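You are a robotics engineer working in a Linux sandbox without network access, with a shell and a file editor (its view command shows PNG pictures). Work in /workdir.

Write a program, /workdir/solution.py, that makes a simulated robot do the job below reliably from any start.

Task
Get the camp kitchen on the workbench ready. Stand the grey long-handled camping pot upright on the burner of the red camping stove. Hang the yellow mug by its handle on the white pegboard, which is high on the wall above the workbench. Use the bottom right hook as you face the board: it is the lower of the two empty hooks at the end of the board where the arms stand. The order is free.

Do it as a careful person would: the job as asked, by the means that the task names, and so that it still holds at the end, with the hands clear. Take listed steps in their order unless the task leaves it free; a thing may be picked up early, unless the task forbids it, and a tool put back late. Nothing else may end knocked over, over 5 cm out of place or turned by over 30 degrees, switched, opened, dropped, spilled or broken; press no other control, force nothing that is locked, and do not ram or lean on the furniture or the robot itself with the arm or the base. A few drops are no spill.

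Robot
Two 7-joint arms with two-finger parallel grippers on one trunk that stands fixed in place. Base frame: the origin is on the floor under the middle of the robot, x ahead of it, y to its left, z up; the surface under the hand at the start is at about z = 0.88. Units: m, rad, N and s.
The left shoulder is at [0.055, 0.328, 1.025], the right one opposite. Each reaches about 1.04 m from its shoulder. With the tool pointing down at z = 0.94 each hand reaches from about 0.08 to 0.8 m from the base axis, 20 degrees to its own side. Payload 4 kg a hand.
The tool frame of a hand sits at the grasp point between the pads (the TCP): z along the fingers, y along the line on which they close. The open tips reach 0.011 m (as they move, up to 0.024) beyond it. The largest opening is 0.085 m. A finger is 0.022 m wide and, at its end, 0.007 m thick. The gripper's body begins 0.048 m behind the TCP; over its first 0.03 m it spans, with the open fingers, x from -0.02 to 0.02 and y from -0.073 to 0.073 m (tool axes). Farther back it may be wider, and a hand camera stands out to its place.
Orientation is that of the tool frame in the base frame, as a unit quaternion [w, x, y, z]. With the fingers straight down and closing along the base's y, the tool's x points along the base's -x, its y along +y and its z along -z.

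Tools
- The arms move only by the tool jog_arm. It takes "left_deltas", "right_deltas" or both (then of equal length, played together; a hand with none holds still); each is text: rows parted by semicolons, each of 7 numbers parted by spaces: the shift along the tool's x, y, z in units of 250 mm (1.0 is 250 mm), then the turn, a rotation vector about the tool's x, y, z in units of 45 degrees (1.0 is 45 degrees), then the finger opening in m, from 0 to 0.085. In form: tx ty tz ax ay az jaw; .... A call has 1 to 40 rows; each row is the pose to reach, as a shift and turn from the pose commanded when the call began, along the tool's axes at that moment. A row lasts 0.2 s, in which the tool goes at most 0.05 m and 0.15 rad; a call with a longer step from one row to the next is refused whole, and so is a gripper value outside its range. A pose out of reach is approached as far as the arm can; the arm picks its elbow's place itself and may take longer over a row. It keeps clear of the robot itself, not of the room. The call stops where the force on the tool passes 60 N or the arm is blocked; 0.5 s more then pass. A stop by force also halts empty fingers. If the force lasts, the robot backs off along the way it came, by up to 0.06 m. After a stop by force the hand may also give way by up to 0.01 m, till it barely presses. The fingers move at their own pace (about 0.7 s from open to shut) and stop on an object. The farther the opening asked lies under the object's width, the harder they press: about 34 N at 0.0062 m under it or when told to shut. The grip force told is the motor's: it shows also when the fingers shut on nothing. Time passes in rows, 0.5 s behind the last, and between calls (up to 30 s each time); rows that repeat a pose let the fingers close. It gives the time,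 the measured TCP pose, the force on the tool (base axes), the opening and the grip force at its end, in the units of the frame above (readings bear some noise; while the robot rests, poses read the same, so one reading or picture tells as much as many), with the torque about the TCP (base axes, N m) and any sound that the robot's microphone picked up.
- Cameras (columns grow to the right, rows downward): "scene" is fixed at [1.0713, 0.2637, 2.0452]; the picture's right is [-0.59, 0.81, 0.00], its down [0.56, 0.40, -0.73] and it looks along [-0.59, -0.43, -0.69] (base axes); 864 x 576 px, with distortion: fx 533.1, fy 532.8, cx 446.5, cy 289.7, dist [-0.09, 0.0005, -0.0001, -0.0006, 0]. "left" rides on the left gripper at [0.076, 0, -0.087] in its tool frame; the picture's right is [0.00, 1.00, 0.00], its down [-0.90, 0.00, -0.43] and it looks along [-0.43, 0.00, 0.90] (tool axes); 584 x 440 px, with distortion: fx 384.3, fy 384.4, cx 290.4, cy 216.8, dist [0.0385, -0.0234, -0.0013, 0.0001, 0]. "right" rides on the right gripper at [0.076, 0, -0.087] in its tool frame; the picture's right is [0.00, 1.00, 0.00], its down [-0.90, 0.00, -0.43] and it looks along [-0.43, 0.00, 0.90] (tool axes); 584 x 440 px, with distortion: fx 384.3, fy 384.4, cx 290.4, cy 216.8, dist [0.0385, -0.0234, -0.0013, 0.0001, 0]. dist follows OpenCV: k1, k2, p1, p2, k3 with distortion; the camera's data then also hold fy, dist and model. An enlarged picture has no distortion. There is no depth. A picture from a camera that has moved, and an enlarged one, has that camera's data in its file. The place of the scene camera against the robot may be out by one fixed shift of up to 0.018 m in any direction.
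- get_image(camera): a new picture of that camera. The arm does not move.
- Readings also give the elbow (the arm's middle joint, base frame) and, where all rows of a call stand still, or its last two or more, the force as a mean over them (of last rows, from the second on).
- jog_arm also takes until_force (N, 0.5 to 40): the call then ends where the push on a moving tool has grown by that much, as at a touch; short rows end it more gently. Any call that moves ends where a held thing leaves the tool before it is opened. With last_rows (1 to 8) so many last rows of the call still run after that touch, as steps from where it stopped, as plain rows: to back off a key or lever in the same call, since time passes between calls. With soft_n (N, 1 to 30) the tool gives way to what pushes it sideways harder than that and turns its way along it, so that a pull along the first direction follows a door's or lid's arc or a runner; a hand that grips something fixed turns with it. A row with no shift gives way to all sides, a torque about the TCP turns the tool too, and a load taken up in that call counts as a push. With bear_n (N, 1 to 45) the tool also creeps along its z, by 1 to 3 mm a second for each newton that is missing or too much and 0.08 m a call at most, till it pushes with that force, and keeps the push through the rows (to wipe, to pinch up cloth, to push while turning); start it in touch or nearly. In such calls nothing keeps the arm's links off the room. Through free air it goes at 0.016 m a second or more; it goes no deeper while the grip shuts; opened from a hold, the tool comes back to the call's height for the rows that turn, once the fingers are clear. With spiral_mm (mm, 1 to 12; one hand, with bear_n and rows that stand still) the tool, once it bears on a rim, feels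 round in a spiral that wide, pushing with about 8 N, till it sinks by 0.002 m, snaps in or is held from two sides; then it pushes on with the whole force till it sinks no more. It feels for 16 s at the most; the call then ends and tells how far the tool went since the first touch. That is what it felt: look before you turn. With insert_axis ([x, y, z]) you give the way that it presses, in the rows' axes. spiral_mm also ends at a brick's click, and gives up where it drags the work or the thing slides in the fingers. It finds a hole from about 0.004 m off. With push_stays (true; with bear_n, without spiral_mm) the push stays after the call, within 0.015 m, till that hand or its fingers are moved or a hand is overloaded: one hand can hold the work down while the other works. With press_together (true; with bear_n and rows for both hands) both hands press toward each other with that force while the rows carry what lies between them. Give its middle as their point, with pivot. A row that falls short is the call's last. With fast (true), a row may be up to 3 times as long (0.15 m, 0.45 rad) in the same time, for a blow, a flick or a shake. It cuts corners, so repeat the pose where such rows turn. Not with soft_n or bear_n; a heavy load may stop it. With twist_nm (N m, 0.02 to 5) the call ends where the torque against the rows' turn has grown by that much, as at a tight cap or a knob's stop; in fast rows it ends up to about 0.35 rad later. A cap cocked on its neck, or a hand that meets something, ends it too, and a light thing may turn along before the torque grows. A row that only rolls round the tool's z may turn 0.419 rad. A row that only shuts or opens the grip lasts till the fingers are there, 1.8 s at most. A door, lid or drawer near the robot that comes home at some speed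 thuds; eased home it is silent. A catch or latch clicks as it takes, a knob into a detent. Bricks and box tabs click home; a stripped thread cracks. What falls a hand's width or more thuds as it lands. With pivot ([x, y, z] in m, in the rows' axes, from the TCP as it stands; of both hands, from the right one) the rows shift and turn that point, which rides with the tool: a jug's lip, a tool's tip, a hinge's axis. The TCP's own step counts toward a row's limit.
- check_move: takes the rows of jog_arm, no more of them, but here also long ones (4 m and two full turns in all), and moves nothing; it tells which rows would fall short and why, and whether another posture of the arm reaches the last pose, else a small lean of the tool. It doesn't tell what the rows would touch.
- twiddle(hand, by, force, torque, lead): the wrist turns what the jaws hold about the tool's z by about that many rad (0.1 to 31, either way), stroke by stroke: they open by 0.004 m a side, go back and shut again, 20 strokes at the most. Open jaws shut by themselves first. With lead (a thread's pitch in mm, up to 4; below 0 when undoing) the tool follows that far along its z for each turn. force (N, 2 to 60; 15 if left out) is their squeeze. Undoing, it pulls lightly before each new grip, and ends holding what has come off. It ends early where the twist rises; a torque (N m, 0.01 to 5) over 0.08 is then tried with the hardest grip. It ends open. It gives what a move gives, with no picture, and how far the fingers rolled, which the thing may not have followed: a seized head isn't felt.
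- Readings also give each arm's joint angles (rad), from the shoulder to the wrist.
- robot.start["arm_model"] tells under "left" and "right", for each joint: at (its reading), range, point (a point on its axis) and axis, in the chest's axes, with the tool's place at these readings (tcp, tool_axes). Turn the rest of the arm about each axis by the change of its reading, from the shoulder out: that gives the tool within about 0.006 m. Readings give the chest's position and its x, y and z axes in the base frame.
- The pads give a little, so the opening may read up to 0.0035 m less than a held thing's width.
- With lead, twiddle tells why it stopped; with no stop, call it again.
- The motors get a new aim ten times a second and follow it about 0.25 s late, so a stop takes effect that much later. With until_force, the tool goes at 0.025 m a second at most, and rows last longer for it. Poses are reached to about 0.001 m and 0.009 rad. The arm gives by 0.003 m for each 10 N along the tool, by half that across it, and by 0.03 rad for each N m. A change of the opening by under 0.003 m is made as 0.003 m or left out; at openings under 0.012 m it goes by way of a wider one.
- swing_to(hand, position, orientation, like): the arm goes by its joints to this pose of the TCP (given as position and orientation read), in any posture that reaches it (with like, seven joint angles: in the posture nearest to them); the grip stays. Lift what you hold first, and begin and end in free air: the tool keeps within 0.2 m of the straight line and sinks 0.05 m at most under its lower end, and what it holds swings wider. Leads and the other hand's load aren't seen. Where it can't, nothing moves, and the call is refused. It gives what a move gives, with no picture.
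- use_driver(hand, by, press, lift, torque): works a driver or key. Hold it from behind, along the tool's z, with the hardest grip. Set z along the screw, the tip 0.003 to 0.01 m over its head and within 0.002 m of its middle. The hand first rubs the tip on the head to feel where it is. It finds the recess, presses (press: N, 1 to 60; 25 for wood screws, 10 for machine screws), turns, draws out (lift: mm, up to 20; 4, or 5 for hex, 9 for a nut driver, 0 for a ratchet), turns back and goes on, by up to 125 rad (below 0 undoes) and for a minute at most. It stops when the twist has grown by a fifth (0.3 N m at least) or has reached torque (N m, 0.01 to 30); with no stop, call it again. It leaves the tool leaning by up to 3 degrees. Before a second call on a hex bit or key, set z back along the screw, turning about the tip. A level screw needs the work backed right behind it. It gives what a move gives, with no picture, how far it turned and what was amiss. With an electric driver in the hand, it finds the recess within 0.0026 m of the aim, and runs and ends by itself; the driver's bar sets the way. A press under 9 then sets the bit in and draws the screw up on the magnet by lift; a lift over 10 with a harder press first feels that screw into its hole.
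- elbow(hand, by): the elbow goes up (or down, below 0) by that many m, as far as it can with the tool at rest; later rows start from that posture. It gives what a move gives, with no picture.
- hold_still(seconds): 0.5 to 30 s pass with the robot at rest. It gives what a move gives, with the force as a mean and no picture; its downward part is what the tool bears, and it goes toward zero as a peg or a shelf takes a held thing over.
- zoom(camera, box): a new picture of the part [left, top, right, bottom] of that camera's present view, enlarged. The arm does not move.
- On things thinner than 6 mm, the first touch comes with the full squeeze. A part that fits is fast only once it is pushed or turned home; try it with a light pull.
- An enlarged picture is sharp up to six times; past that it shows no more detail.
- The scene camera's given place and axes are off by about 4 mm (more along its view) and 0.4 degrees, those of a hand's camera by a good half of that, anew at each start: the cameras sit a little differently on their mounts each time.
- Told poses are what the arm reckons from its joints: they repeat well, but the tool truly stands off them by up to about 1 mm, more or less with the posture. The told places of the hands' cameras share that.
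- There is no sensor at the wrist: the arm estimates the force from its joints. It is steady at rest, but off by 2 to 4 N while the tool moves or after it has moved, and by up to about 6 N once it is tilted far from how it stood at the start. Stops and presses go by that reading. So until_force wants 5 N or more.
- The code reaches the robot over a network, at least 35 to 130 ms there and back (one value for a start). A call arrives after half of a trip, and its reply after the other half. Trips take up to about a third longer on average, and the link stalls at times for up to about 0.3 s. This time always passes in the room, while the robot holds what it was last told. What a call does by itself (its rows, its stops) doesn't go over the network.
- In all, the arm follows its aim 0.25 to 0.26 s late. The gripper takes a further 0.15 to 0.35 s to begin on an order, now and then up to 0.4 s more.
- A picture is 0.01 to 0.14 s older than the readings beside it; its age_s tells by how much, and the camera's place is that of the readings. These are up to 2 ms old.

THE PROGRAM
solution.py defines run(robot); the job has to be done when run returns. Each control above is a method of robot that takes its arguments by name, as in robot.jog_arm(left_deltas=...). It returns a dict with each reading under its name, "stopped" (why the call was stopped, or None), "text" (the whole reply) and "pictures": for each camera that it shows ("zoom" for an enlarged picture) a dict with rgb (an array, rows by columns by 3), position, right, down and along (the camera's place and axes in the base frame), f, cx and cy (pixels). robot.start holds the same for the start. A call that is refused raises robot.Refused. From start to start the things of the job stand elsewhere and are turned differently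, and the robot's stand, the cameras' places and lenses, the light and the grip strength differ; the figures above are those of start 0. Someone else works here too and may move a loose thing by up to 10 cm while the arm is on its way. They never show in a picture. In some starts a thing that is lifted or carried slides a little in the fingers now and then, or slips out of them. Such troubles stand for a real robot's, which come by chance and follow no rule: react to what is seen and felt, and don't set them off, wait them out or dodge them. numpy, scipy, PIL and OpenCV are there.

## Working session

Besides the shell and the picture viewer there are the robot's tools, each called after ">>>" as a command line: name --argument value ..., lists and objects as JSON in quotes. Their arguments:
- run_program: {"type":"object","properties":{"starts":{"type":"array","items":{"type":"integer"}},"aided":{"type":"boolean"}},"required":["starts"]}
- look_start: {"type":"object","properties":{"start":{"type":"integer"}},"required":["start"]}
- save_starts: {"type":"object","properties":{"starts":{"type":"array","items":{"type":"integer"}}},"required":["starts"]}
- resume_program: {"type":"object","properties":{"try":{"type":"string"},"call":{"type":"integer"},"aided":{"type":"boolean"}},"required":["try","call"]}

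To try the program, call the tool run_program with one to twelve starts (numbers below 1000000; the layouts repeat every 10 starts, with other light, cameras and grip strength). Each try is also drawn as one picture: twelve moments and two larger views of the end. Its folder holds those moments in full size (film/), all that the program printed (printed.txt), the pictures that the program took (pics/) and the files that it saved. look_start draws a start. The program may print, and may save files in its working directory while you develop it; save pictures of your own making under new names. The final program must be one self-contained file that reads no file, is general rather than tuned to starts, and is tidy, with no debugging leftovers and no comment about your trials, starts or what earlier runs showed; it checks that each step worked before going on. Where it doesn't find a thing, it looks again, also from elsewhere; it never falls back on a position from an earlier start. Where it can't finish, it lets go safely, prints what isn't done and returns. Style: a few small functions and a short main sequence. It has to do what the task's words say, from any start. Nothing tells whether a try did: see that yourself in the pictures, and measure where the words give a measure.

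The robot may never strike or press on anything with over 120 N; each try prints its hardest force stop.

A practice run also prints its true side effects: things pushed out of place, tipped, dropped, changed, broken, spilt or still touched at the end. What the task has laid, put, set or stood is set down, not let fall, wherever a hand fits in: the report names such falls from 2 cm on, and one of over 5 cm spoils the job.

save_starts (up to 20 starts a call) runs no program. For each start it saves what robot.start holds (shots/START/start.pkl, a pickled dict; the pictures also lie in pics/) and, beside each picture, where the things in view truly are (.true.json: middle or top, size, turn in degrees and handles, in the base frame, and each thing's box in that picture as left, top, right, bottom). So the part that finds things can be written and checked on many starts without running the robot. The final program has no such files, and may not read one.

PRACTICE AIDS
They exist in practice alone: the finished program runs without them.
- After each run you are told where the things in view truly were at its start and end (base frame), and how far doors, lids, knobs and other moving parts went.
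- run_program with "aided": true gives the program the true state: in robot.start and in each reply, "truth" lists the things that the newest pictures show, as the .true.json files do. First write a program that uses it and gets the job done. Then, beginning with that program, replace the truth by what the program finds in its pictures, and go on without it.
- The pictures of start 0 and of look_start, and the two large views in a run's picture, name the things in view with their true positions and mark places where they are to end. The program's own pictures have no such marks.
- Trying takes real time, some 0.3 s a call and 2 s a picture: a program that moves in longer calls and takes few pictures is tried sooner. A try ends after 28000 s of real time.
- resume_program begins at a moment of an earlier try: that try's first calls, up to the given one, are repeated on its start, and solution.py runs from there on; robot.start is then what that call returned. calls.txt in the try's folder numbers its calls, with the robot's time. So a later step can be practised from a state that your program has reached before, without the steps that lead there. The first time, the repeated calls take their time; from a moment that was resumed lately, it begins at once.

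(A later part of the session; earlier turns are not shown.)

```bash
cd /workdir; for s in 20 24 28 22 23; do echo "== $s"; cat runs/009_start$s/printed.txt | cut -c1-200 | head -60; done
```

```text
== 20
 pot [0.424, -0.12, 0.923] y110.0 t0 mug [0.78, -0.139, 0.936] y-90.0 t0
swing     t9 [ 0.45 -0.25  1.15] err 0.0005 0.006 q [-2.13 -0.52 -1.61  1.27 -0.53  1.81  0.37] F [-0.2, 2.0, 1.2] w 0.0853  pot [0.424, -0.12, 0.923] y110.0 t0 mug [0.78, -0.139, 0.936] y-90.0 t0  
   snap 1 home  pot [0.424, -0.12, 0.923] y110.0 t0 mug [0.78, -0.139, 0.936] y-90.0 t0
swing     t12 [ 0.475 -0.36   1.133] err 0.0005 0.002 q [-2.46 -0.56 -1.64  1.27 -0.58  1.79  1.01] F [-1.6, 0.8, 0.8] w 0.0853  pot [0.424, -0.12, 0.923] y110.0 t0 mug [0.78, -0.139, 0.936] y-90.0 t0
   snap 2 burner  pot [0.424, -0.12, 0.923] y110.0 t0 mug [0.78, -0.139, 0.936] y-90.0 t0
swing     t15 [ 0.443 -0.262  1.132] err 0.0005 0.007 q [-2.09 -0.54 -1.53  1.36 -0.55  1.76  0.33] F [-3.1, 1.5, -1.4] w 0.0853  pot [0.424, -0.12, 0.923] y110.0 t0 mug [0.78, -0.139, 0.936] y-90.0 t
swing     t18 [ 0.411 -0.163  1.132] err 0.0004 0.006 q [-1.83 -0.55 -1.51  1.36 -0.56  1.77 -0.39] F [0.4, -1.5, -0.4] w 0.0853  pot [0.424, -0.12, 0.923] y110.0 t0 mug [0.78, -0.139, 0.936] y-90.0 t
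   snap 3 pot_hi  pot [0.424, -0.12, 0.923] y110.0 t0 mug [0.78, -0.139, 0.936] y-90.0 t0
go        t20 [ 0.412 -0.082  1.016] err 0.0002 0.007 q [-1.76 -0.74 -1.61  1.54 -0.74  1.57 -0.45] F [0.3, 0.9, 2.1] w 0.0401  pot [0.424, -0.12, 0.923] y110.0 t0 mug [0.78, -0.139, 0.936] y-90.0 t0 
   snap 4 pot_pre  pot [0.424, -0.12, 0.923] y110.0 t0 mug [0.78, -0.139, 0.936] y-90.0 t0
go        t23 [ 0.412 -0.082  0.946] err 0.0009 0.003 q [-1.77 -0.82 -1.68  1.69 -0.82  1.42 -0.38] F [-0.8, -0.5, -0.6] w 0.0401  pot [0.424, -0.12, 0.923] y110.0 t0 mug [0.78, -0.139, 0.936] y-90.0 
   snap 5 pot_at  pot [0.424, -0.12, 0.923] y110.0 t0 mug [0.78, -0.139, 0.936] y-90.0 t0
go        t25 [ 0.412 -0.082  0.946] err 0.0014 0.017 q [-1.78 -0.82 -1.68  1.67 -0.81  1.44 -0.4 ] F [-2.1, 0.3, 0.1] w 0.0037  pot [0.428, -0.115, 0.923] y110.0 t0 mug [0.78, -0.139, 0.936] y-90.0 t
   snap 6 pot_shut  pot [0.428, -0.115, 0.923] y110.0 t0 mug [0.78, -0.139, 0.936] y-90.0 t0
lift      t26 [ 0.412 -0.082  0.961] err 0.0016 0.024 q [-1.76 -0.8  -1.66  1.66 -0.81  1.44 -0.4 ] F [-0.6, 0.1, -3.9] w 0.0027  pot [0.429, -0.113, 0.934] y110.0 t4 mug [0.78, -0.139, 0.936] y-90.0 
   snap 7 pot_lift  pot [0.429, -0.113, 0.934] y110.0 t4 mug [0.78, -0.139, 0.936] y-90.0 t0
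lift      t28 [ 0.412 -0.082  1.086] err 0.0022 0.004 q [-1.77 -0.67 -1.57  1.36 -0.69  1.74 -0.53] F [-0.9, 1.0, -2.1] w 0.0027  pot [0.429, -0.113, 1.063] y110.0 t4 mug [0.78, -0.139, 0.936] y-90.0 
carry     t30 [ 0.508 -0.342  1.084] err 0.0009 0.006 q [-2.52 -0.56 -1.89  1.31 -0.52  1.63  0.64] F [-0.3, -0.3, -3.5] w 0.0027  pot [0.541, -0.357, 1.059] y150.0 t3 mug [0.78, -0.139, 0.936] y-90.0
   snap 8 pot_over  pot [0.541, -0.357, 1.059] y150.0 t3 mug [0.78, -0.139, 0.936] y-90.0 t0
go        t31 [ 0.508 -0.35   1.071] err 0.0004 0.003 q [-2.58 -0.56 -1.92  1.34 -0.57  1.62  0.7 ] F [0.2, -0.8, -2.3] w 0.0027  pot [0.541, -0.362, 1.045] y150.0 t7 mug [0.78, -0.139, 0.936] y-90.0 
   snap 9 pot_low  pot [0.541, -0.362, 1.045] y150.0 t7 mug [0.78, -0.139, 0.936] y-90.0 t0
go        t34 [ 0.508 -0.35   1.041] err 0.0198 0.014 q [-2.57 -0.57 -1.92  1.37 -0.57  1.59  0.7 ] F [0.2, 0.4, -0.3] w 0.0027  pot [0.542, -0.362, 1.035] y150.0 t5 mug [0.78, -0.139, 0.936] y-90.0 t
   snap 10 pot_touch  pot [0.542, -0.362, 1.035] y150.0 t5 mug [0.78, -0.139, 0.936] y-90.0 t0
go        t35 [ 0.509 -0.35   1.061] err 0.0001 0.010 q [-2.58 -0.57 -1.92  1.36 -0.58  1.6   0.71] F [0.8, 1.0, 2.5] w 0.0401  pot [0.542, -0.362, 1.026] y150.0 t0 mug [0.78, -0.139, 0.936] y-90.0 t0
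go        t36 [ 0.509 -0.35   1.151] err 0.0009 0.002 q [-2.64 -0.53 -1.9   1.09 -0.57  1.86  0.64] F [0.9, 0.5, 0.0] w 0.0401  pot [0.542, -0.362, 1.026] y150.0 t0 mug [0.78, -0.139, 0.936] y-90.0 t0
   snap 11 pot_done  pot [0.542, -0.362, 1.026] y150.0 t0 mug [0.78, -0.139, 0.936] y-90.0 t0
swing     t39 [ 0.512 -0.317  1.167] err 0.0004 0.004 q [-2.43 -0.64 -1.84  0.94 -0.34  1.89  1.1 ] F [0.4, 0.8, -0.4] w 0.0401  pot [0.542, -0.362, 1.026] y150.0 t0 mug [0.78, -0.139, 0.936] y-90.0 t
swing     t41 [ 0.516 -0.283  1.184] err 0.0004 0.004 q [-2.12 -0.65 -1.85  1.04 -0.03  1.69  1.52] F [-1.7, -1.1, 1.1] w 0.0401  pot [0.542, -0.362, 1.026] y150.0 t0 mug [0.78, -0.139, 0.936] y-90.0 
swing     t43 [ 0.52 -0.25  1.2 ] err 0.0006 0.006 q [-1.75 -0.63 -1.72  1.31  0.18  1.34  1.95] F [-3.2, -0.9, -0.1] w 0.0401  pot [0.542, -0.362, 1.026] y150.0 t0 mug [0.78, -0.139, 0.936] y-90.0 t0
go        t44 [ 0.52 -0.25  1.2 ] err 0.0001 0.003 q [-1.75 -0.63 -1.72  1.31  0.18  1.34  1.95] F [-3.2, -1.0, -0.2] w 0.0853  pot [0.542, -0.362, 1.026] y150.0 t0 mug [0.78, -0.139, 0.936] y-90.0 t0
swing     t48 [ 0.53  -0.275  1.29 ] err 0.0005 0.003 q [-1.44 -0.63 -1.55  1.61  0.71  0.95  0.96] F [-3.2, -0.9, 3.1] w 0.0853  pot [0.542, -0.362, 1.026] y150.0 t0 mug [0.78, -0.139, 0.936] y-90.0 
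REFUSED it found no way there; nothing moved
swing-jog t50 [ 0.54 -0.3   1.38] err 0.0009 0.004 q [-1.66 -0.99 -1.37  1.62  0.89  0.77  0.06] F [-3.7, -1.6, 1.8] w 0.0853  pot [0.542, -0.362, 1.026] y150.0 t0 mug [0.78, -0.139, 0.936] y-90.0 t0 
   snap 12 survey0  pot [0.542, -0.362, 1.026] y150.0 t0 mug [0.78, -0.139, 0.936] y-90.0 t0
swing     t53 [ 0.52 -0.34  1.54] err 0.0007 0.003 q [-1.74 -0.52 -1.6   1.03  0.87  1.2   0.5 ] F [-3.7, -1.3, 1.9] w 0.0853  pot [0.542, -0.362, 1.026] y150.0 t0 mug [0.78, -0.139, 0.936] y-90.0 t0 
   snap 13 survey1  pot [0.542, -0.362, 1.026] y150.0 t0 mug [0.78, -0.139, 0.936] y-90.0 t0
swing     t55 [ 0.58 -0.38  1.47] err 0.0008 0.003 q [-2.06 -0.59 -1.96  1.2   1.23  1.22  0.16] F [-3.9, -3.4, 2.5] w 0.0853  pot [0.542, -0.362, 1.026] y150.0 t0 mug [0.78, -0.139, 0.936] y-90.0 t0 
   snap 14 survey2  pot [0.542, -0.362, 1.026] y150.0 t0 mug [0.78, -0.139, 0.936] y-90.0 t0
swing     t58 [ 0.591 -0.445  1.557] err 0.0007 0.007 q [-2.24 -0.5  -1.76  0.77  0.56  1.11  0.7 ] F [-4.0, -1.8, 2.5] w 0.0853  pot [0.542, -0.362, 1.026] y150.0 t0 mug [0.78, -0.139, 0.936] y-90.0 
   snap 15 fine42  pot [0.542, -0.362, 1.026] y150.0 t0 mug [0.78, -0.139, 0.936] y-90.0 t0
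   snap 16 finez42  pot [0.542, -0.362, 1.026] y150.0 t0 mug [0.78, -0.139, 0.936] y-90.0 t0
REFUSED it found no way there; nothing moved
swing-jog t60 [ 0.591 -0.464  1.486] err 0.0006 0.005 q [-2.17 -1.12 -1.    1.64  1.03  0.02 -0.15] F [-3.4, -3.5, 0.5] w 0.0853  pot [0.542, -0.362, 1.026] y150.0 t0 mug [0.78, -0.139, 0.936] y-90.0 
   snap 17 fine8  pot [0.542, -0.362, 1.026] y150.0 t0 mug [0.78, -0.139, 0.936] y-90.0 t0
   snap 18 finez8  pot [0.542, -0.362, 1.026] y150.0 t0 mug [0.78, -0.139, 0.936] y-90.0 t0
swing     t64 [ 0.54 -0.3   1.38] err 0.0006 0.004 q [-1.69 -0.65 -1.83  1.63  1.36  1.17 -0.19] F [-4.7, -3.1, 0.7] w 0.0853  pot [0.542, -0.362, 1.026] y150.0 t0 mug [0.78, -0.139, 0.936] y-90.0 t0 
swing     t67 [ 0.543 -0.25   1.313] err 0.0001 0.005 q [-1.85 -0.75 -1.9   1.15  0.72  1.45 -0.18] F [-3.2, -1.1, 4.3] w 0.0853  pot [0.542, -0.362, 1.026] y150.0 t0 mug [0.78, -0.139, 0.936] y-90.0 
swing     t69 [ 0.547 -0.2    1.247] err 0.0006 0.001 q [-1.96 -0.73 -1.9   0.9   0.24  1.63 -0.46] F [-2.9, -1.5, 3.1] w 0.0853  pot [0.542, -0.362, 1.026] y150.0 t0 mug [0.78, -0.139, 0.936] y-90.0 
swing     t71 [ 0.55 -0.15  1.18] err 0.0006 0.007 q [-1.84 -0.6  -1.82  1.14 -0.13  1.39 -0.86] F [-0.1, -0.5, 1.7] w 0.0853  pot [0.542, -0.362, 1.026] y150.0 t0 mug [0.78, -0.139, 0.936] y-90.0 t0 
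   snap 19 mug_far  pot [0.542, -0.362, 1.026] y150.0 t0 mug [0.78, -0.139, 0.936] y-90.0 t0
swing     t73 [ 0.71  -0.061  1.094] err 0.0004 0.005 q [-2.35 -1.   -2.08  0.42 -0.35  1.59 -1.  ] F [-2.2, 0.4, 0.7] w 0.0853  pot [0.542, -0.362, 1.026] y150.0 t0 mug [0.78, -0.139, 0.936] y-90.0 t
   snap 20 mug_hi  pot [0.542, -0.362, 1.026] y150.0 t0 mug [0.78, -0.139, 0.936] y-90.0 t0
go        t75 [ 0.751 -0.096  1.016] err 0.0008 0.009 q [-2.38 -1.05 -2.13  0.61 -0.35  1.35 -0.96] F [-1.2, -1.4, 1.8] w 0.0853  pot [0.542, -0.362, 1.026] y150.0 t0 mug [0.745, -0.145, 0.936] y-90.0
   snap 21 mug_pre  pot [0.542, -0.362, 1.026] y150.0 t0 mug [0.745, -0.145, 0.936] y-90.0 t0
MOVED
go        t76 [ 0.71  -0.061  1.094] err 0.0004 0.003 q [-2.35 -0.99 -2.09  0.43 -0.34  1.58 -1.  ] F [-1.4, 0.9, 3.0] w 0.0853  pot [0.542, -0.362, 1.026] y150.0 t0 mug [0.745, -0.145, 0.936] y-90.0 
swing     t77 [ 0.684 -0.074  1.102] err 0.0007 0.002 q [-2.35 -0.9  -2.2   0.55 -0.27  1.58 -0.97] F [0.1, 1.1, 1.5] w 0.0853  pot [0.542, -0.362, 1.026] y150.0 t0 mug [0.745, -0.145, 0.936] y-90.0 t
   snap 22 mug_hi  pot [0.542, -0.362, 1.026] y150.0 t0 mug [0.745, -0.145, 0.936] y-90.0 t0
go        t78 [ 0.72  -0.105  1.019] err 0.0007 0.002 q [-2.36 -0.97 -2.18  0.74 -0.33  1.35 -0.92] F [-1.3, -0.5, 3.1] w 0.0853  pot [0.542, -0.362, 1.026] y150.0 t0 mug [0.745, -0.145, 0.936] y-90.0
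   snap 23 mug_pre  pot [0.542, -0.362, 1.026] y150.0 t0 mug [0.745, -0.145, 0.936] y-90.0 t0
== 24
 pot [0.424, -0.12, 0.923] y110.0 t0 mug [0.78, -0.139, 0.936] y-90.0 t0
swing     t9 [ 0.45 -0.25  1.15] err 0.0004 0.006 q [-2.13 -0.51 -1.62  1.27 -0.52  1.81  0.36] F [1.7, -1.1, 0.0] w 0.0852  pot [0.424, -0.12, 0.923] y110.0 t0 mug [0.78, -0.139, 0.936] y-90.0 t0  
   snap 1 home  pot [0.424, -0.12, 0.923] y110.0 t0 mug [0.78, -0.139, 0.936] y-90.0 t0
swing     t12 [ 0.475 -0.36   1.133] err 0.0004 0.006 q [-2.46 -0.56 -1.64  1.26 -0.57  1.79  1.01] F [1.3, -0.9, 0.7] w 0.0852  pot [0.424, -0.12, 0.923] y110.0 t0 mug [0.78, -0.139, 0.936] y-90.0 t0
   snap 2 burner  pot [0.424, -0.12, 0.923] y110.0 t0 mug [0.78, -0.139, 0.936] y-90.0 t0
swing     t15 [ 0.443 -0.262  1.132] err 0.0004 0.004 q [-2.1  -0.55 -1.53  1.36 -0.56  1.77  0.33] F [3.3, -2.1, 0.5] w 0.0852  pot [0.424, -0.12, 0.923] y110.0 t0 mug [0.78, -0.139, 0.936] y-90.0 t0
swing     t18 [ 0.411 -0.163  1.132] err 0.0008 0.006 q [-1.84 -0.55 -1.52  1.35 -0.56  1.78 -0.4 ] F [2.6, -2.4, -0.3] w 0.0852  pot [0.424, -0.12, 0.923] y110.0 t0 mug [0.78, -0.139, 0.936] y-90.0 t
   snap 3 pot_hi  pot [0.424, -0.12, 0.923] y110.0 t0 mug [0.78, -0.139, 0.936] y-90.0 t0
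go        t20 [ 0.412 -0.082  1.016] err 0.0013 0.008 q [-1.75 -0.74 -1.6   1.55 -0.74  1.56 -0.45] F [1.9, -1.5, 0.9] w 0.0403  pot [0.424, -0.12, 0.923] y110.0 t0 mug [0.78, -0.139, 0.936] y-90.0 t0
   snap 4 pot_pre  pot [0.424, -0.12, 0.923] y110.0 t0 mug [0.78, -0.139, 0.936] y-90.0 t0
go        t23 [ 0.412 -0.082  0.946] err 0.0001 0.000 q [-1.76 -0.81 -1.68  1.69 -0.83  1.41 -0.39] F [1.1, -1.6, 0.7] w 0.0403  pot [0.424, -0.12, 0.923] y110.0 t0 mug [0.78, -0.139, 0.936] y-90.0 t0
   snap 5 pot_at  pot [0.424, -0.12, 0.923] y110.0 t0 mug [0.78, -0.139, 0.936] y-90.0 t0
go        t25 [ 0.412 -0.082  0.946] err 0.0015 0.025 q [-1.77 -0.82 -1.68  1.67 -0.81  1.44 -0.4 ] F [2.1, -3.4, 3.2] w 0.0029  pot [0.427, -0.115, 0.924] y110.0 t1 mug [0.78, -0.139, 0.936] y-90.0 t
   snap 6 pot_shut  pot [0.427, -0.115, 0.924] y110.0 t1 mug [0.78, -0.139, 0.936] y-90.0 t0
lift      t26 [ 0.412 -0.082  0.961] err 0.0028 0.032 q [-1.76 -0.79 -1.66  1.67 -0.81  1.43 -0.4 ] F [0.9, -1.4, -5.0] w 0.0029  pot [0.428, -0.113, 0.935] y110.0 t4 mug [0.78, -0.139, 0.936] y-90.0 
   snap 7 pot_lift  pot [0.428, -0.112, 0.935] y110.0 t4 mug [0.78, -0.139, 0.936] y-90.0 t0
lift      t28 [ 0.412 -0.082  1.086] err 0.0024 0.008 q [-1.77 -0.67 -1.57  1.36 -0.68  1.73 -0.53] F [3.0, -1.4, -2.8] w 0.0029  pot [0.429, -0.113, 1.064] y110.0 t4 mug [0.78, -0.139, 0.936] y-90.0 
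carry     t31 [ 0.508 -0.342  1.084] err 0.0010 0.005 q [-2.52 -0.56 -1.89  1.31 -0.52  1.63  0.64] F [3.1, -1.0, -3.6] w 0.0029  pot [0.542, -0.355, 1.06] y150.0 t3 mug [0.78, -0.139, 0.936] y-90.0 t
   snap 8 pot_over  pot [0.541, -0.356, 1.06] y150.0 t3 mug [0.78, -0.139, 0.936] y-90.0 t0
go        t32 [ 0.509 -0.349  1.068] err 0.0007 0.006 q [-2.58 -0.56 -1.92  1.34 -0.57  1.62  0.71] F [3.0, -0.6, -1.6] w 0.0029  pot [0.542, -0.362, 1.044] y151.0 t7 mug [0.78, -0.139, 0.936] y-90.0 
   snap 9 pot_low  pot [0.542, -0.362, 1.044] y151.0 t7 mug [0.78, -0.139, 0.936] y-90.0 t0
go        t34 [ 0.509 -0.349  1.038] err 0.0219 0.007 q [-2.57 -0.57 -1.92  1.37 -0.57  1.59  0.71] F [1.3, -1.6, 0.1] w 0.0029  pot [0.543, -0.362, 1.036] y150.0 t6 mug [0.78, -0.139, 0.936] y-90.0 t
   snap 10 pot_touch  pot [0.543, -0.362, 1.036] y150.0 t6 mug [0.78, -0.139, 0.936] y-90.0 t0
go        t35 [ 0.509 -0.35   1.06 ] err 0.0007 0.010 q [-2.58 -0.57 -1.92  1.37 -0.58  1.6   0.71] F [-0.3, -2.2, 0.8] w 0.0401  pot [0.543, -0.362, 1.026] y150.0 t0 mug [0.78, -0.139, 0.936] y-90.0 
go        t36 [ 0.509 -0.349  1.15 ] err 0.0005 0.003 q [-2.64 -0.53 -1.9   1.09 -0.57  1.86  0.65] F [0.6, -1.5, 0.0] w 0.0401  pot [0.543, -0.362, 1.026] y150.0 t0 mug [0.78, -0.139, 0.936] y-90.0 t
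   snap 11 pot_done  pot [0.543, -0.362, 1.026] y150.0 t0 mug [0.78, -0.139, 0.936] y-90.0 t0
swing     t38 [ 0.513 -0.316  1.167] err 0.0004 0.006 q [-2.43 -0.64 -1.84  0.94 -0.34  1.89  1.1 ] F [1.6, -2.3, 0.3] w 0.0401  pot [0.543, -0.362, 1.026] y150.0 t0 mug [0.78, -0.139, 0.936] y-90.0 t
swing     t41 [ 0.516 -0.283  1.183] err 0.0007 0.004 q [-2.12 -0.65 -1.83  1.04 -0.04  1.69  1.53] F [2.4, -1.9, -1.3] w 0.0401  pot [0.543, -0.362, 1.026] y150.0 t0 mug [0.78, -0.139, 0.936] y-90.0 
swing     t42 [ 0.52 -0.25  1.2 ] err 0.0010 0.005 q [-1.75 -0.63 -1.72  1.3   0.18  1.34  1.96] F [2.8, -3.0, -1.5] w 0.0401  pot [0.543, -0.362, 1.026] y150.0 t0 mug [0.78, -0.139, 0.936] y-90.0 t0 
go        t44 [ 0.52  -0.25   1.201] err 0.0005 0.000 q [-1.75 -0.63 -1.72  1.3   0.18  1.34  1.96] F [3.1, -0.2, -1.3] w 0.0852  pot [0.543, -0.362, 1.026] y150.0 t0 mug [0.78, -0.139, 0.936] y-90.0 
swing     t48 [ 0.53  -0.275  1.29 ] err 0.0005 0.003 q [-1.44 -0.63 -1.55  1.61  0.71  0.95  0.96] F [1.7, -2.8, -0.7] w 0.0852  pot [0.543, -0.362, 1.026] y150.0 t0 mug [0.78, -0.139, 0.936] y-90.0 
REFUSED it found no way there; nothing moved
swing-jog t50 [ 0.54 -0.3   1.38] err 0.0008 0.008 q [-1.66 -0.96 -1.4   1.62  0.93  0.79  0.04] F [2.5, -1.6, -3.0] w 0.0852  pot [0.543, -0.362, 1.026] y150.0 t0 mug [0.78, -0.139, 0.936] y-90.0 t0 
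   snap 12 survey0  pot [0.543, -0.362, 1.026] y150.0 t0 mug [0.78, -0.139, 0.936] y-90.0 t0
swing     t52 [ 0.52 -0.34  1.54] err 0.0007 0.002 q [-1.74 -0.52 -1.6   1.03  0.87  1.2   0.5 ] F [3.5, -0.1, -2.2] w 0.0852  pot [0.543, -0.362, 1.026] y150.0 t0 mug [0.78, -0.139, 0.936] y-90.0 t0 
   snap 13 survey1  pot [0.543, -0.362, 1.026] y150.0 t0 mug [0.78, -0.139, 0.936] y-90.0 t0
swing     t54 [ 0.58 -0.38  1.47] err 0.0007 0.006 q [-2.05 -0.61 -1.92  1.2   1.2   1.2   0.17] F [2.4, 0.2, -1.4] w 0.0852  pot [0.543, -0.362, 1.026] y150.0 t0 mug [0.78, -0.139, 0.936] y-90.0 t0  
   snap 14 survey2  pot [0.543, -0.362, 1.026] y150.0 t0 mug [0.78, -0.139, 0.936] y-90.0 t0
swing     t57 [ 0.591 -0.445  1.557] err 0.0004 0.005 q [-2.23 -0.5  -1.75  0.78  0.56  1.1   0.7 ] F [3.8, -1.3, -2.0] w 0.0852  pot [0.543, -0.362, 1.026] y150.0 t0 mug [0.78, -0.139, 0.936] y-90.0 
   snap 15 fine42  pot [0.543, -0.362, 1.026] y150.0 t0 mug [0.78, -0.139, 0.936] y-90.0 t0
< truncated lines 103-206 >
..., 0.936] y-90.0 
   snap 10 pot_touch  pot [0.543, -0.412, 1.036] y150.0 t6 mug [0.78, -0.189, 0.936] y-90.0 t0
go        t37 [ 0.509 -0.4    1.064] err 0.0002 0.008 q [-2.71 -0.58 -1.94  1.33 -0.58  1.62  0.81] F [0.0, -1.1, 0.2] w 0.04  pot [0.542, -0.411, 1.026] y150.0 t0 mug [0.78, -0.189, 0.936] y-90.0 t0 
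go        t38 [ 0.509 -0.4    1.154] err 0.0008 0.002 q [-2.78 -0.55 -1.92  1.05 -0.58  1.88  0.74] F [-0.2, -2.2, 0.0] w 0.04  pot [0.542, -0.411, 1.026] y150.0 t0 mug [0.78, -0.189, 0.936] y-90.0 t0
   snap 11 pot_done  pot [0.542, -0.411, 1.026] y150.0 t0 mug [0.78, -0.189, 0.936] y-90.0 t0
swing     t40 [ 0.512 -0.35   1.169] err 0.0005 0.006 q [-2.48 -0.63 -1.82  0.97 -0.34  1.86  1.18] F [-0.9, -0.7, 1.1] w 0.04  pot [0.542, -0.411, 1.026] y150.0 t0 mug [0.78, -0.189, 0.936] y-90.0 t0
swing     t42 [ 0.516 -0.3    1.184] err 0.0003 0.002 q [-2.14 -0.64 -1.83  1.07 -0.03  1.66  1.56] F [-1.4, -1.2, -0.7] w 0.04  pot [0.542, -0.411, 1.026] y150.0 t0 mug [0.78, -0.189, 0.936] y-90.0 t
swing     t44 [ 0.52 -0.25  1.2 ] err 0.0004 0.002 q [-1.74 -0.63 -1.72  1.31  0.18  1.34  1.95] F [-1.4, -0.6, -1.2] w 0.04  pot [0.542, -0.411, 1.026] y150.0 t0 mug [0.78, -0.189, 0.936] y-90.0 t0  
go        t46 [ 0.52 -0.25  1.2 ] err 0.0002 0.003 q [-1.74 -0.63 -1.72  1.31  0.18  1.34  1.95] F [-1.4, -0.6, -1.1] w 0.0853  pot [0.542, -0.411, 1.026] y150.0 t0 mug [0.78, -0.189, 0.936] y-90.0 t0
swing     t49 [ 0.53  -0.275  1.29 ] err 0.0006 0.002 q [-1.44 -0.62 -1.56  1.61  0.72  0.95  0.95] F [-1.7, -0.5, -1.7] w 0.0853  pot [0.542, -0.411, 1.026] y150.0 t0 mug [0.78, -0.189, 0.936] y-90.0
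REFUSED it found no way there; nothing moved
swing-jog t51 [ 0.54 -0.3   1.38] err 0.0010 0.003 q [-1.66 -0.97 -1.4   1.62  0.93  0.8   0.04] F [-1.7, 0.6, -2.1] w 0.0853  pot [0.542, -0.411, 1.026] y150.0 t0 mug [0.78, -0.189, 0.936] y-90.0 t0 
   snap 12 survey0  pot [0.542, -0.411, 1.026] y150.0 t0 mug [0.78, -0.189, 0.936] y-90.0 t0
swing     t54 [ 0.52 -0.34  1.54] err 0.0005 0.003 q [-1.74 -0.52 -1.59  1.03  0.87  1.2   0.5 ] F [-2.0, 0.4, -1.3] w 0.0853  pot [0.542, -0.411, 1.026] y150.0 t0 mug [0.78, -0.189, 0.936] y-90.0 t0 
   snap 13 survey1  pot [0.542, -0.411, 1.026] y150.0 t0 mug [0.78, -0.189, 0.936] y-90.0 t0
swing     t56 [ 0.58 -0.38  1.47] err 0.0003 0.001 q [-2.07 -0.58 -1.97  1.2   1.24  1.23  0.16] F [-1.4, 0.7, -1.1] w 0.0853  pot [0.542, -0.411, 1.026] y150.0 t0 mug [0.78, -0.189, 0.936] y-90.0 t0 
   snap 14 survey2  pot [0.542, -0.411, 1.026] y150.0 t0 mug [0.78, -0.189, 0.936] y-90.0 t0
swing     t59 [ 0.591 -0.495  1.557] err 0.0005 0.005 q [-2.28 -0.46 -1.72  0.85  0.54  0.99  0.71] F [-1.4, 0.3, -1.5] w 0.0853  pot [0.542, -0.411, 1.026] y150.0 t0 mug [0.78, -0.189, 0.936] y-90.0 
   snap 15 fine42  pot [0.542, -0.411, 1.026] y150.0 t0 mug [0.78, -0.189, 0.936] y-90.0 t0
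   snap 16 finez42  pot [0.542, -0.411, 1.026] y150.0 t0 mug [0.78, -0.189, 0.936] y-90.0 t0
REFUSED it found no way there; nothing moved
swing-jog t62 [ 0.591 -0.514  1.486] err 0.0009 0.005 q [-2.3  -1.13 -0.95  1.66  0.8  -0.13  0.  ] F [-2.5, -1.4, -1.2] w 0.0853  pot [0.542, -0.411, 1.026] y150.0 t0 mug [0.78, -0.189, 0.936] y-90.0
   snap 17 fine8  pot [0.542, -0.411, 1.026] y150.0 t0 mug [0.78, -0.189, 0.936] y-90.0 t0
   snap 18 finez8  pot [0.542, -0.411, 1.026] y150.0 t0 mug [0.78, -0.189, 0.936] y-90.0 t0
swing     t66 [ 0.54 -0.3   1.38] err 0.0004 0.005 q [-1.7  -0.65 -1.83  1.62  1.35  1.17 -0.18] F [-2.8, -0.8, -1.0] w 0.0853  pot [0.542, -0.411, 1.026] y150.0 t0 mug [0.78, -0.189, 0.936] y-90.0 t0
swing     t69 [ 0.544 -0.25   1.313] err 0.0005 0.003 q [-1.86 -0.75 -1.91  1.14  0.72  1.46 -0.18] F [-2.3, -0.6, -0.3] w 0.0853  pot [0.542, -0.411, 1.026] y150.0 t0 mug [0.78, -0.189, 0.936] y-90.0
swing     t72 [ 0.547 -0.2    1.247] err 0.0007 0.005 q [-1.96 -0.72 -1.92  0.9   0.25  1.64 -0.47] F [-1.7, -1.5, -0.4] w 0.0853  pot [0.542, -0.411, 1.026] y150.0 t0 mug [0.78, -0.189, 0.936] y-90.0
swing     t74 [ 0.55 -0.15  1.18] err 0.0005 0.005 q [-1.84 -0.6  -1.82  1.14 -0.13  1.39 -0.86] F [-0.2, -0.6, -0.1] w 0.0853  pot [0.542, -0.411, 1.026] y150.0 t0 mug [0.78, -0.189, 0.936] y-90.0 t0
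   snap 19 mug_far  pot [0.542, -0.411, 1.026] y150.0 t0 mug [0.78, -0.189, 0.936] y-90.0 t0
swing     t76 [ 0.719 -0.118  1.102] err 0.0005 0.006 q [-2.44 -0.95 -2.08  0.48 -0.43  1.6  -0.87] F [-0.8, -0.4, 0.2] w 0.0853  pot [0.542, -0.411, 1.026] y150.0 t0 mug [0.78, -0.189, 0.936] y-90.0 
   snap 20 mug_hi  pot [0.542, -0.411, 1.026] y150.0 t0 mug [0.78, -0.189, 0.936] y-90.0 t0
go        t78 [ 0.755 -0.149  1.019] err 0.0006 0.004 q [-2.45 -1.01 -2.11  0.67 -0.44  1.36 -0.83] F [-0.1, -0.5, -0.5] w 0.0853  pot [0.542, -0.411, 1.026] y150.0 t0 mug [0.78, -0.189, 0.936] y-90.0
   snap 21 mug_pre  pot [0.542, -0.411, 1.026] y150.0 t0 mug [0.78, -0.189, 0.936] y-90.0 t0
go        t81 [ 0.78  -0.17   0.963] err 0.0005 0.002 q [-2.49 -1.08 -2.12  0.71 -0.48  1.25 -0.81] F [-0.3, -0.1, -1.2] w 0.0853  pot [0.542, -0.411, 1.026] y150.0 t0 mug [0.78, -0.189, 0.936] y-90.0
   snap 22 mug_at  pot [0.542, -0.411, 1.026] y150.0 t0 mug [0.78, -0.189, 0.936] y-90.0 t0
go        t84 [ 0.78  -0.17   0.963] err 0.0001 0.003 q [-2.49 -1.08 -2.12  0.72 -0.48  1.25 -0.81] F [-0.5, -0.6, -1.3] w 0.0796  pot [0.542, -0.411, 1.026] y150.0 t0 mug [0.78, -0.188, 0.936] y-90.0
lift      t85 [ 0.78  -0.17   0.983] err 0.0005 0.000 q [-2.5  -1.07 -2.11  0.66 -0.48  1.3  -0.81] F [-0.3, -0.7, -3.7] w 0.0796  pot [0.542, -0.411, 1.026] y150.0 t0 mug [0.78, -0.188, 0.956] y-90.0
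   snap 23 mug_lift  pot [0.542, -0.411, 1.026] y150.0 t0 mug [0.78, -0.188, 0.956] y-90.0 t0
go        t87 [ 0.73  -0.17   1.123] err 0.0007 0.002 q [-2.51 -0.9  -2.08  0.51 -0.43  1.58 -0.79] F [-0.8, -1.9, -4.3] w 0.0796  pot [0.542, -0.411, 1.026] y150.0 t0 mug [0.73, -0.189, 1.096] y-90.0
== 23
 pot [0.474, -0.12, 0.923] y110.0 t0 mug [0.83, -0.139, 0.936] y-90.0 t0
swing     t9 [ 0.45 -0.25  1.15] err 0.0006 0.005 q [-2.13 -0.51 -1.62  1.27 -0.52  1.8   0.36] F [-1.6, -0.9, -1.5] w 0.085  pot [0.474, -0.12, 0.923] y110.0 t0 mug [0.83, -0.139, 0.936] y-90.0 t0  
   snap 1 home  pot [0.474, -0.12, 0.923] y110.0 t0 mug [0.83, -0.139, 0.936] y-90.0 t0
swing     t12 [ 0.525 -0.36   1.133] err 0.0005 0.004 q [-2.62 -0.62 -1.79  1.09 -0.63  1.84  0.94] F [-0.9, -0.7, -0.2] w 0.085  pot [0.474, -0.12, 0.923] y110.0 t0 mug [0.83, -0.139, 0.936] y-90.0 t
   snap 2 burner  pot [0.474, -0.12, 0.923] y110.0 t0 mug [0.83, -0.139, 0.936] y-90.0 t0
swing     t15 [ 0.493 -0.262  1.132] err 0.0004 0.004 q [-2.3  -0.6  -1.68  1.2  -0.61  1.81  0.3 ] F [0.4, -1.7, 0.0] w 0.085  pot [0.474, -0.12, 0.923] y110.0 t0 mug [0.83, -0.139, 0.936] y-90.0 t0 
swing     t17 [ 0.461 -0.163  1.132] err 0.0002 0.004 q [-2.04 -0.6  -1.66  1.22 -0.61  1.81 -0.4 ] F [-1.2, -0.6, -1.2] w 0.085  pot [0.474, -0.12, 0.923] y110.0 t0 mug [0.83, -0.139, 0.936] y-90.0 t
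   snap 3 pot_hi  pot [0.474, -0.12, 0.923] y110.0 t0 mug [0.83, -0.139, 0.936] y-90.0 t0
go        t19 [ 0.462 -0.082  1.016] err 0.0008 0.003 q [-1.92 -0.76 -1.72  1.4  -0.75  1.59 -0.47] F [0.2, -0.8, -0.2] w 0.0402  pot [0.474, -0.12, 0.923] y110.0 t0 mug [0.83, -0.139, 0.936] y-90.0 t
   snap 4 pot_pre  pot [0.474, -0.12, 0.923] y110.0 t0 mug [0.83, -0.139, 0.936] y-90.0 t0
go        t22 [ 0.462 -0.082  0.946] err 0.0006 0.000 q [-1.92 -0.84 -1.77  1.54 -0.83  1.44 -0.4 ] F [-0.6, 0.5, -0.7] w 0.0402  pot [0.474, -0.12, 0.923] y110.0 t0 mug [0.83, -0.139, 0.936] y-90.0 t
   snap 5 pot_at  pot [0.474, -0.12, 0.923] y110.0 t0 mug [0.83, -0.139, 0.936] y-90.0 t0
go        t24 [ 0.462 -0.082  0.946] err 0.0015 0.017 q [-1.92 -0.85 -1.76  1.53 -0.82  1.46 -0.42] F [-1.1, -0.5, 2.3] w 0.0031  pot [0.477, -0.115, 0.923] y110.0 t0 mug [0.83, -0.139, 0.936] y-90.0 
   snap 6 pot_shut  pot [0.477, -0.115, 0.923] y110.0 t0 mug [0.83, -0.139, 0.936] y-90.0 t0
lift      t25 [ 0.462 -0.082  0.961] err 0.0023 0.023 q [-1.92 -0.83 -1.75  1.52 -0.82  1.47 -0.42] F [-0.5, 0.4, -4.2] w 0.0027  pot [0.48, -0.113, 0.935] y110.0 t4 mug [0.83, -0.139, 0.936] y-90.0 t
   snap 7 pot_lift  pot [0.48, -0.113, 0.935] y110.0 t4 mug [0.83, -0.139, 0.936] y-90.0 t0
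lift      t27 [ 0.462 -0.082  1.086] err 0.0023 0.011 q [-1.96 -0.7  -1.71  1.21 -0.71  1.76 -0.54] F [0.1, -0.5, -3.5] w 0.0027  pot [0.479, -0.114, 1.064] y110.0 t3 mug [0.83, -0.139, 0.936] y-90.0 
carry     t30 [ 0.558 -0.342  1.084] err 0.0008 0.006 q [-2.64 -0.65 -1.96  1.13 -0.6   1.7   0.61] F [-0.6, 1.5, -3.2] w 0.0027  pot [0.591, -0.356, 1.056] y150.0 t3 mug [0.83, -0.139, 0.936] y-90.0 
   snap 8 pot_over  pot [0.591, -0.357, 1.056] y150.0 t3 mug [0.83, -0.139, 0.936] y-90.0 t0
go        t31 [ 0.558 -0.349  1.074] err 0.0008 0.007 q [-2.71 -0.66 -1.99  1.14 -0.65  1.72  0.65] F [-1.0, 0.2, -3.3] w 0.0027  pot [0.591, -0.361, 1.044] y150.0 t7 mug [0.83, -0.139, 0.936] y-90.0 
   snap 9 pot_low  pot [0.591, -0.362, 1.045] y150.0 t7 mug [0.83, -0.139, 0.936] y-90.0 t0
go        t33 [ 0.558 -0.349  1.044] err 0.0203 0.017 q [-2.69 -0.66 -1.98  1.18 -0.64  1.68  0.66] F [-1.1, -0.2, -2.9] w 0.0027  pot [0.591, -0.362, 1.035] y150.0 t5 mug [0.83, -0.139, 0.936] y-90.0
   snap 10 pot_touch  pot [0.591, -0.362, 1.035] y150.0 t5 mug [0.83, -0.139, 0.936] y-90.0 t0
go        t35 [ 0.558 -0.349  1.064] err 0.0002 0.013 q [-2.7  -0.67 -1.99  1.17 -0.65  1.69  0.66] F [-1.5, -0.7, -0.5] w 0.0402  pot [0.592, -0.361, 1.026] y150.0 t0 mug [0.83, -0.139, 0.936] y-90.0
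go        t36 [ 0.558 -0.349  1.154] err 0.0004 0.004 q [-2.8  -0.64 -1.98  0.86 -0.67  1.96  0.58] F [-0.6, 0.0, -1.5] w 0.0402  pot [0.592, -0.361, 1.026] y150.0 t0 mug [0.83, -0.139, 0.936] y-90.0 
   snap 11 pot_done  pot [0.592, -0.361, 1.026] y150.0 t0 mug [0.83, -0.139, 0.936] y-90.0 t0
swing     t38 [ 0.545 -0.316  1.17 ] err 0.0001 0.004 q [-2.58 -0.69 -1.97  0.76 -0.36  1.97  1.05] F [0.7, -0.1, -0.3] w 0.0402  pot [0.592, -0.361, 1.026] y150.0 t0 mug [0.83, -0.139, 0.936] y-90.0 
swing     t40 [ 0.532 -0.283  1.185] err 0.0006 0.005 q [-2.2  -0.65 -1.93  0.97 -0.01  1.71  1.5 ] F [0.7, -2.2, -0.8] w 0.0402  pot [0.592, -0.361, 1.026] y150.0 t0 mug [0.83, -0.139, 0.936] y-90.0 
swing     t43 [ 0.52 -0.25  1.2 ] err 0.0001 0.004 q [-1.74 -0.63 -1.71  1.31  0.18  1.33  1.95] F [1.0, -1.6, -0.5] w 0.0402  pot [0.592, -0.361, 1.026] y150.0 t0 mug [0.83, -0.139, 0.936] y-90.0 t0 
go        t44 [ 0.52 -0.25  1.2 ] err 0.0003 0.007 q [-1.75 -0.63 -1.72  1.3   0.18  1.34  1.96] F [1.1, -1.8, -1.3] w 0.085  pot [0.592, -0.361, 1.026] y150.0 t0 mug [0.83, -0.139, 0.936] y-90.0 t0  
swing     t48 [ 0.53  -0.275  1.29 ] err 0.0005 0.005 q [-1.44 -0.63 -1.55  1.61  0.71  0.94  0.96] F [0.2, -3.4, -0.7] w 0.085  pot [0.592, -0.361, 1.026] y150.0 t0 mug [0.83, -0.139, 0.936] y-90.0 t
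REFUSED it found no way there; nothing moved
swing-jog t50 [ 0.54 -0.3   1.38] err 0.0008 0.004 q [-1.66 -0.97 -1.4   1.62  0.92  0.8   0.05] F [2.1, -3.5, -0.2] w 0.085  pot [0.592, -0.361, 1.026] y150.0 t0 mug [0.83, -0.139, 0.936] y-90.0 t0  
   snap 12 survey0  pot [0.592, -0.361, 1.026] y150.0 t0 mug [0.83, -0.139, 0.936] y-90.0 t0
swing     t52 [ 0.52 -0.34  1.54] err 0.0009 0.003 q [-1.74 -0.52 -1.59  1.03  0.86  1.2   0.51] F [1.9, -2.7, -1.0] w 0.085  pot [0.592, -0.361, 1.026] y150.0 t0 mug [0.83, -0.139, 0.936] y-90.0 t0  
   snap 13 survey1  pot [0.592, -0.361, 1.026] y150.0 t0 mug [0.83, -0.139, 0.936] y-90.0 t0
swing     t54 [ 0.58 -0.38  1.47] err 0.0006 0.003 q [-2.05 -0.6  -1.92  1.2   1.21  1.2   0.17] F [1.9, -1.7, 0.1] w 0.085  pot [0.592, -0.361, 1.026] y150.0 t0 mug [0.83, -0.139, 0.936] y-90.0 t0  
   snap 14 survey2  pot [0.592, -0.361, 1.026] y150.0 t0 mug [0.83, -0.139, 0.936] y-90.0 t0
swing     t57 [ 0.641 -0.445  1.557] err 0.0003 0.003 q [-2.5  -0.56 -1.96  0.55  0.52  1.18  0.73] F [1.9, -2.2, 0.6] w 0.085  pot [0.592, -0.361, 1.026] y150.0 t0 mug [0.83, -0.139, 0.936] y-90.0 t0
   snap 15 fine42  pot [0.592, -0.361, 1.026] y150.0 t0 mug [0.83, -0.139, 0.936] y-90.0 t0
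   snap 16 finez42  pot [0.592, -0.361, 1.026] y150.0 t0 mug [0.83, -0.139, 0.936] y-90.0 t0
REFUSED it found no way there; nothing moved
swing-jog t60 [ 0.641 -0.464  1.486] err 0.0005 0.009 q [-2.22 -1.03 -1.19  1.48  1.08  0.21 -0.16] F [0.5, -2.7, 0.1] w 0.085  pot [0.592, -0.361, 1.026] y150.0 t0 mug [0.83, -0.139, 0.936] y-90.0 t0
   snap 17 fine8  pot [0.592, -0.361, 1.026] y150.0 t0 mug [0.83, -0.139, 0.936] y-90.0 t0
   snap 18 finez8  pot [0.592, -0.361, 1.026] y150.0 t0 mug [0.83, -0.139, 0.936] y-90.0 t0
swing     t63 [ 0.54 -0.3   1.38] err 0.0002 0.005 q [-1.7  -0.66 -1.83  1.62  1.34  1.17 -0.18] F [1.7, -3.7, -1.3] w 0.085  pot [0.592, -0.361, 1.026] y150.0 t0 mug [0.83, -0.139, 0.936] y-90.0 t0  
swing     t66 [ 0.543 -0.25   1.313] err 0.0004 0.006 q [-1.86 -0.76 -1.9   1.13  0.71  1.46 -0.18] F [0.9, -2.3, -0.1] w 0.085  pot [0.592, -0.361, 1.026] y150.0 t0 mug [0.83, -0.139, 0.936] y-90.0 t
swing     t68 [ 0.547 -0.2    1.247] err 0.0006 0.007 q [-1.96 -0.73 -1.9   0.9   0.24  1.64 -0.47] F [2.5, -2.4, 0.1] w 0.085  pot [0.592, -0.361, 1.026] y150.0 t0 mug [0.83, -0.139, 0.936] y-90.0 t0
swing     t70 [ 0.55 -0.15  1.18] err 0.0008 0.007 q [-1.84 -0.59 -1.83  1.15 -0.12  1.38 -0.87] F [2.0, -1.9, 0.7] w 0.085  pot [0.592, -0.361, 1.026] y150.0 t0 mug [0.83, -0.139, 0.936] y-90.0 t0  
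   snap 19 mug_far  pot [0.592, -0.361, 1.026] y150.0 t0 mug [0.83, -0.139, 0.936] y-90.0 t0
swing     t72 [ 0.736 -0.041  1.066] err 0.0011 0.005 q [-2.22 -1.08 -2.1   0.55 -0.09  1.36 -1.16] F [1.8, -2.5, 0.4] w 0.085  pot [0.592, -0.361, 1.026] y150.0 t0 mug [0.83, -0.139, 0.936] y-90.0 t0
   snap 20 mug_hi  pot [0.592, -0.361, 1.026] y150.0 t0 mug [0.83, -0.139, 0.936] y-90.0 t0
go        t74 [ 0.792 -0.087  1.005] err 0.0021 0.002 q [-2.32 -1.16 -2.11  0.6  -0.14  1.2  -1.14] F [0.9, -1.3, -0.6] w 0.085  pot [0.592, -0.361, 1.026] y150.0 t0 mug [0.83, -0.139, 0.936] y-90.0 t
   snap 21 mug_pre  pot [0.592, -0.361, 1.026] y150.0 t0 mug [0.83, -0.139, 0.936] y-90.0 t0
go        t77 [ 0.83  -0.12   0.963] err 0.0015 0.003 q [-2.41 -1.22 -2.16  0.57 -0.12  1.12 -1.15] F [1.4, -1.2, -1.3] w 0.085  pot [0.592, -0.361, 1.026] y150.0 t0 mug [0.83, -0.139, 0.936] y-90.0 t
   snap 22 mug_at  pot [0.592, -0.361, 1.026] y150.0 t0 mug [0.83, -0.139, 0.936] y-90.0 t0
go        t79 [ 0.83  -0.12   0.963] err 0.0008 0.000 q [-2.41 -1.22 -2.16  0.58 -0.13  1.12 -1.14] F [1.9, -1.5, -1.5] w 0.0796  pot [0.592, -0.361, 1.026] y150.0 t0 mug [0.83, -0.139, 0.936] y-90.0 
lift      t80 [ 0.83  -0.12   0.983] err 0.0011 0.002 q [-2.42 -1.2  -2.15  0.53 -0.13  1.16 -1.13] F [2.1, -2.3, -2.5] w 0.0796  pot [0.592, -0.361, 1.026] y150.0 t0 mug [0.83, -0.139, 0.955] y-90.0 
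   snap 23 mug_lift  pot [0.592, -0.361, 1.026] y150.0 t0 mug [0.83, -0.139, 0.955] y-90.0 t0
go        t82 [ 0.78  -0.12   1.123] err 0.0030 0.003 q [-2.4  -1.01 -2.15  0.47 -0.09  1.36 -1.02] F [1.8, -1.8, 0.8] w 0.0792  pot [0.592, -0.361, 1.026] y150.0 t0 mug [0.782, -0.128, 0.947] y-91.0 
```

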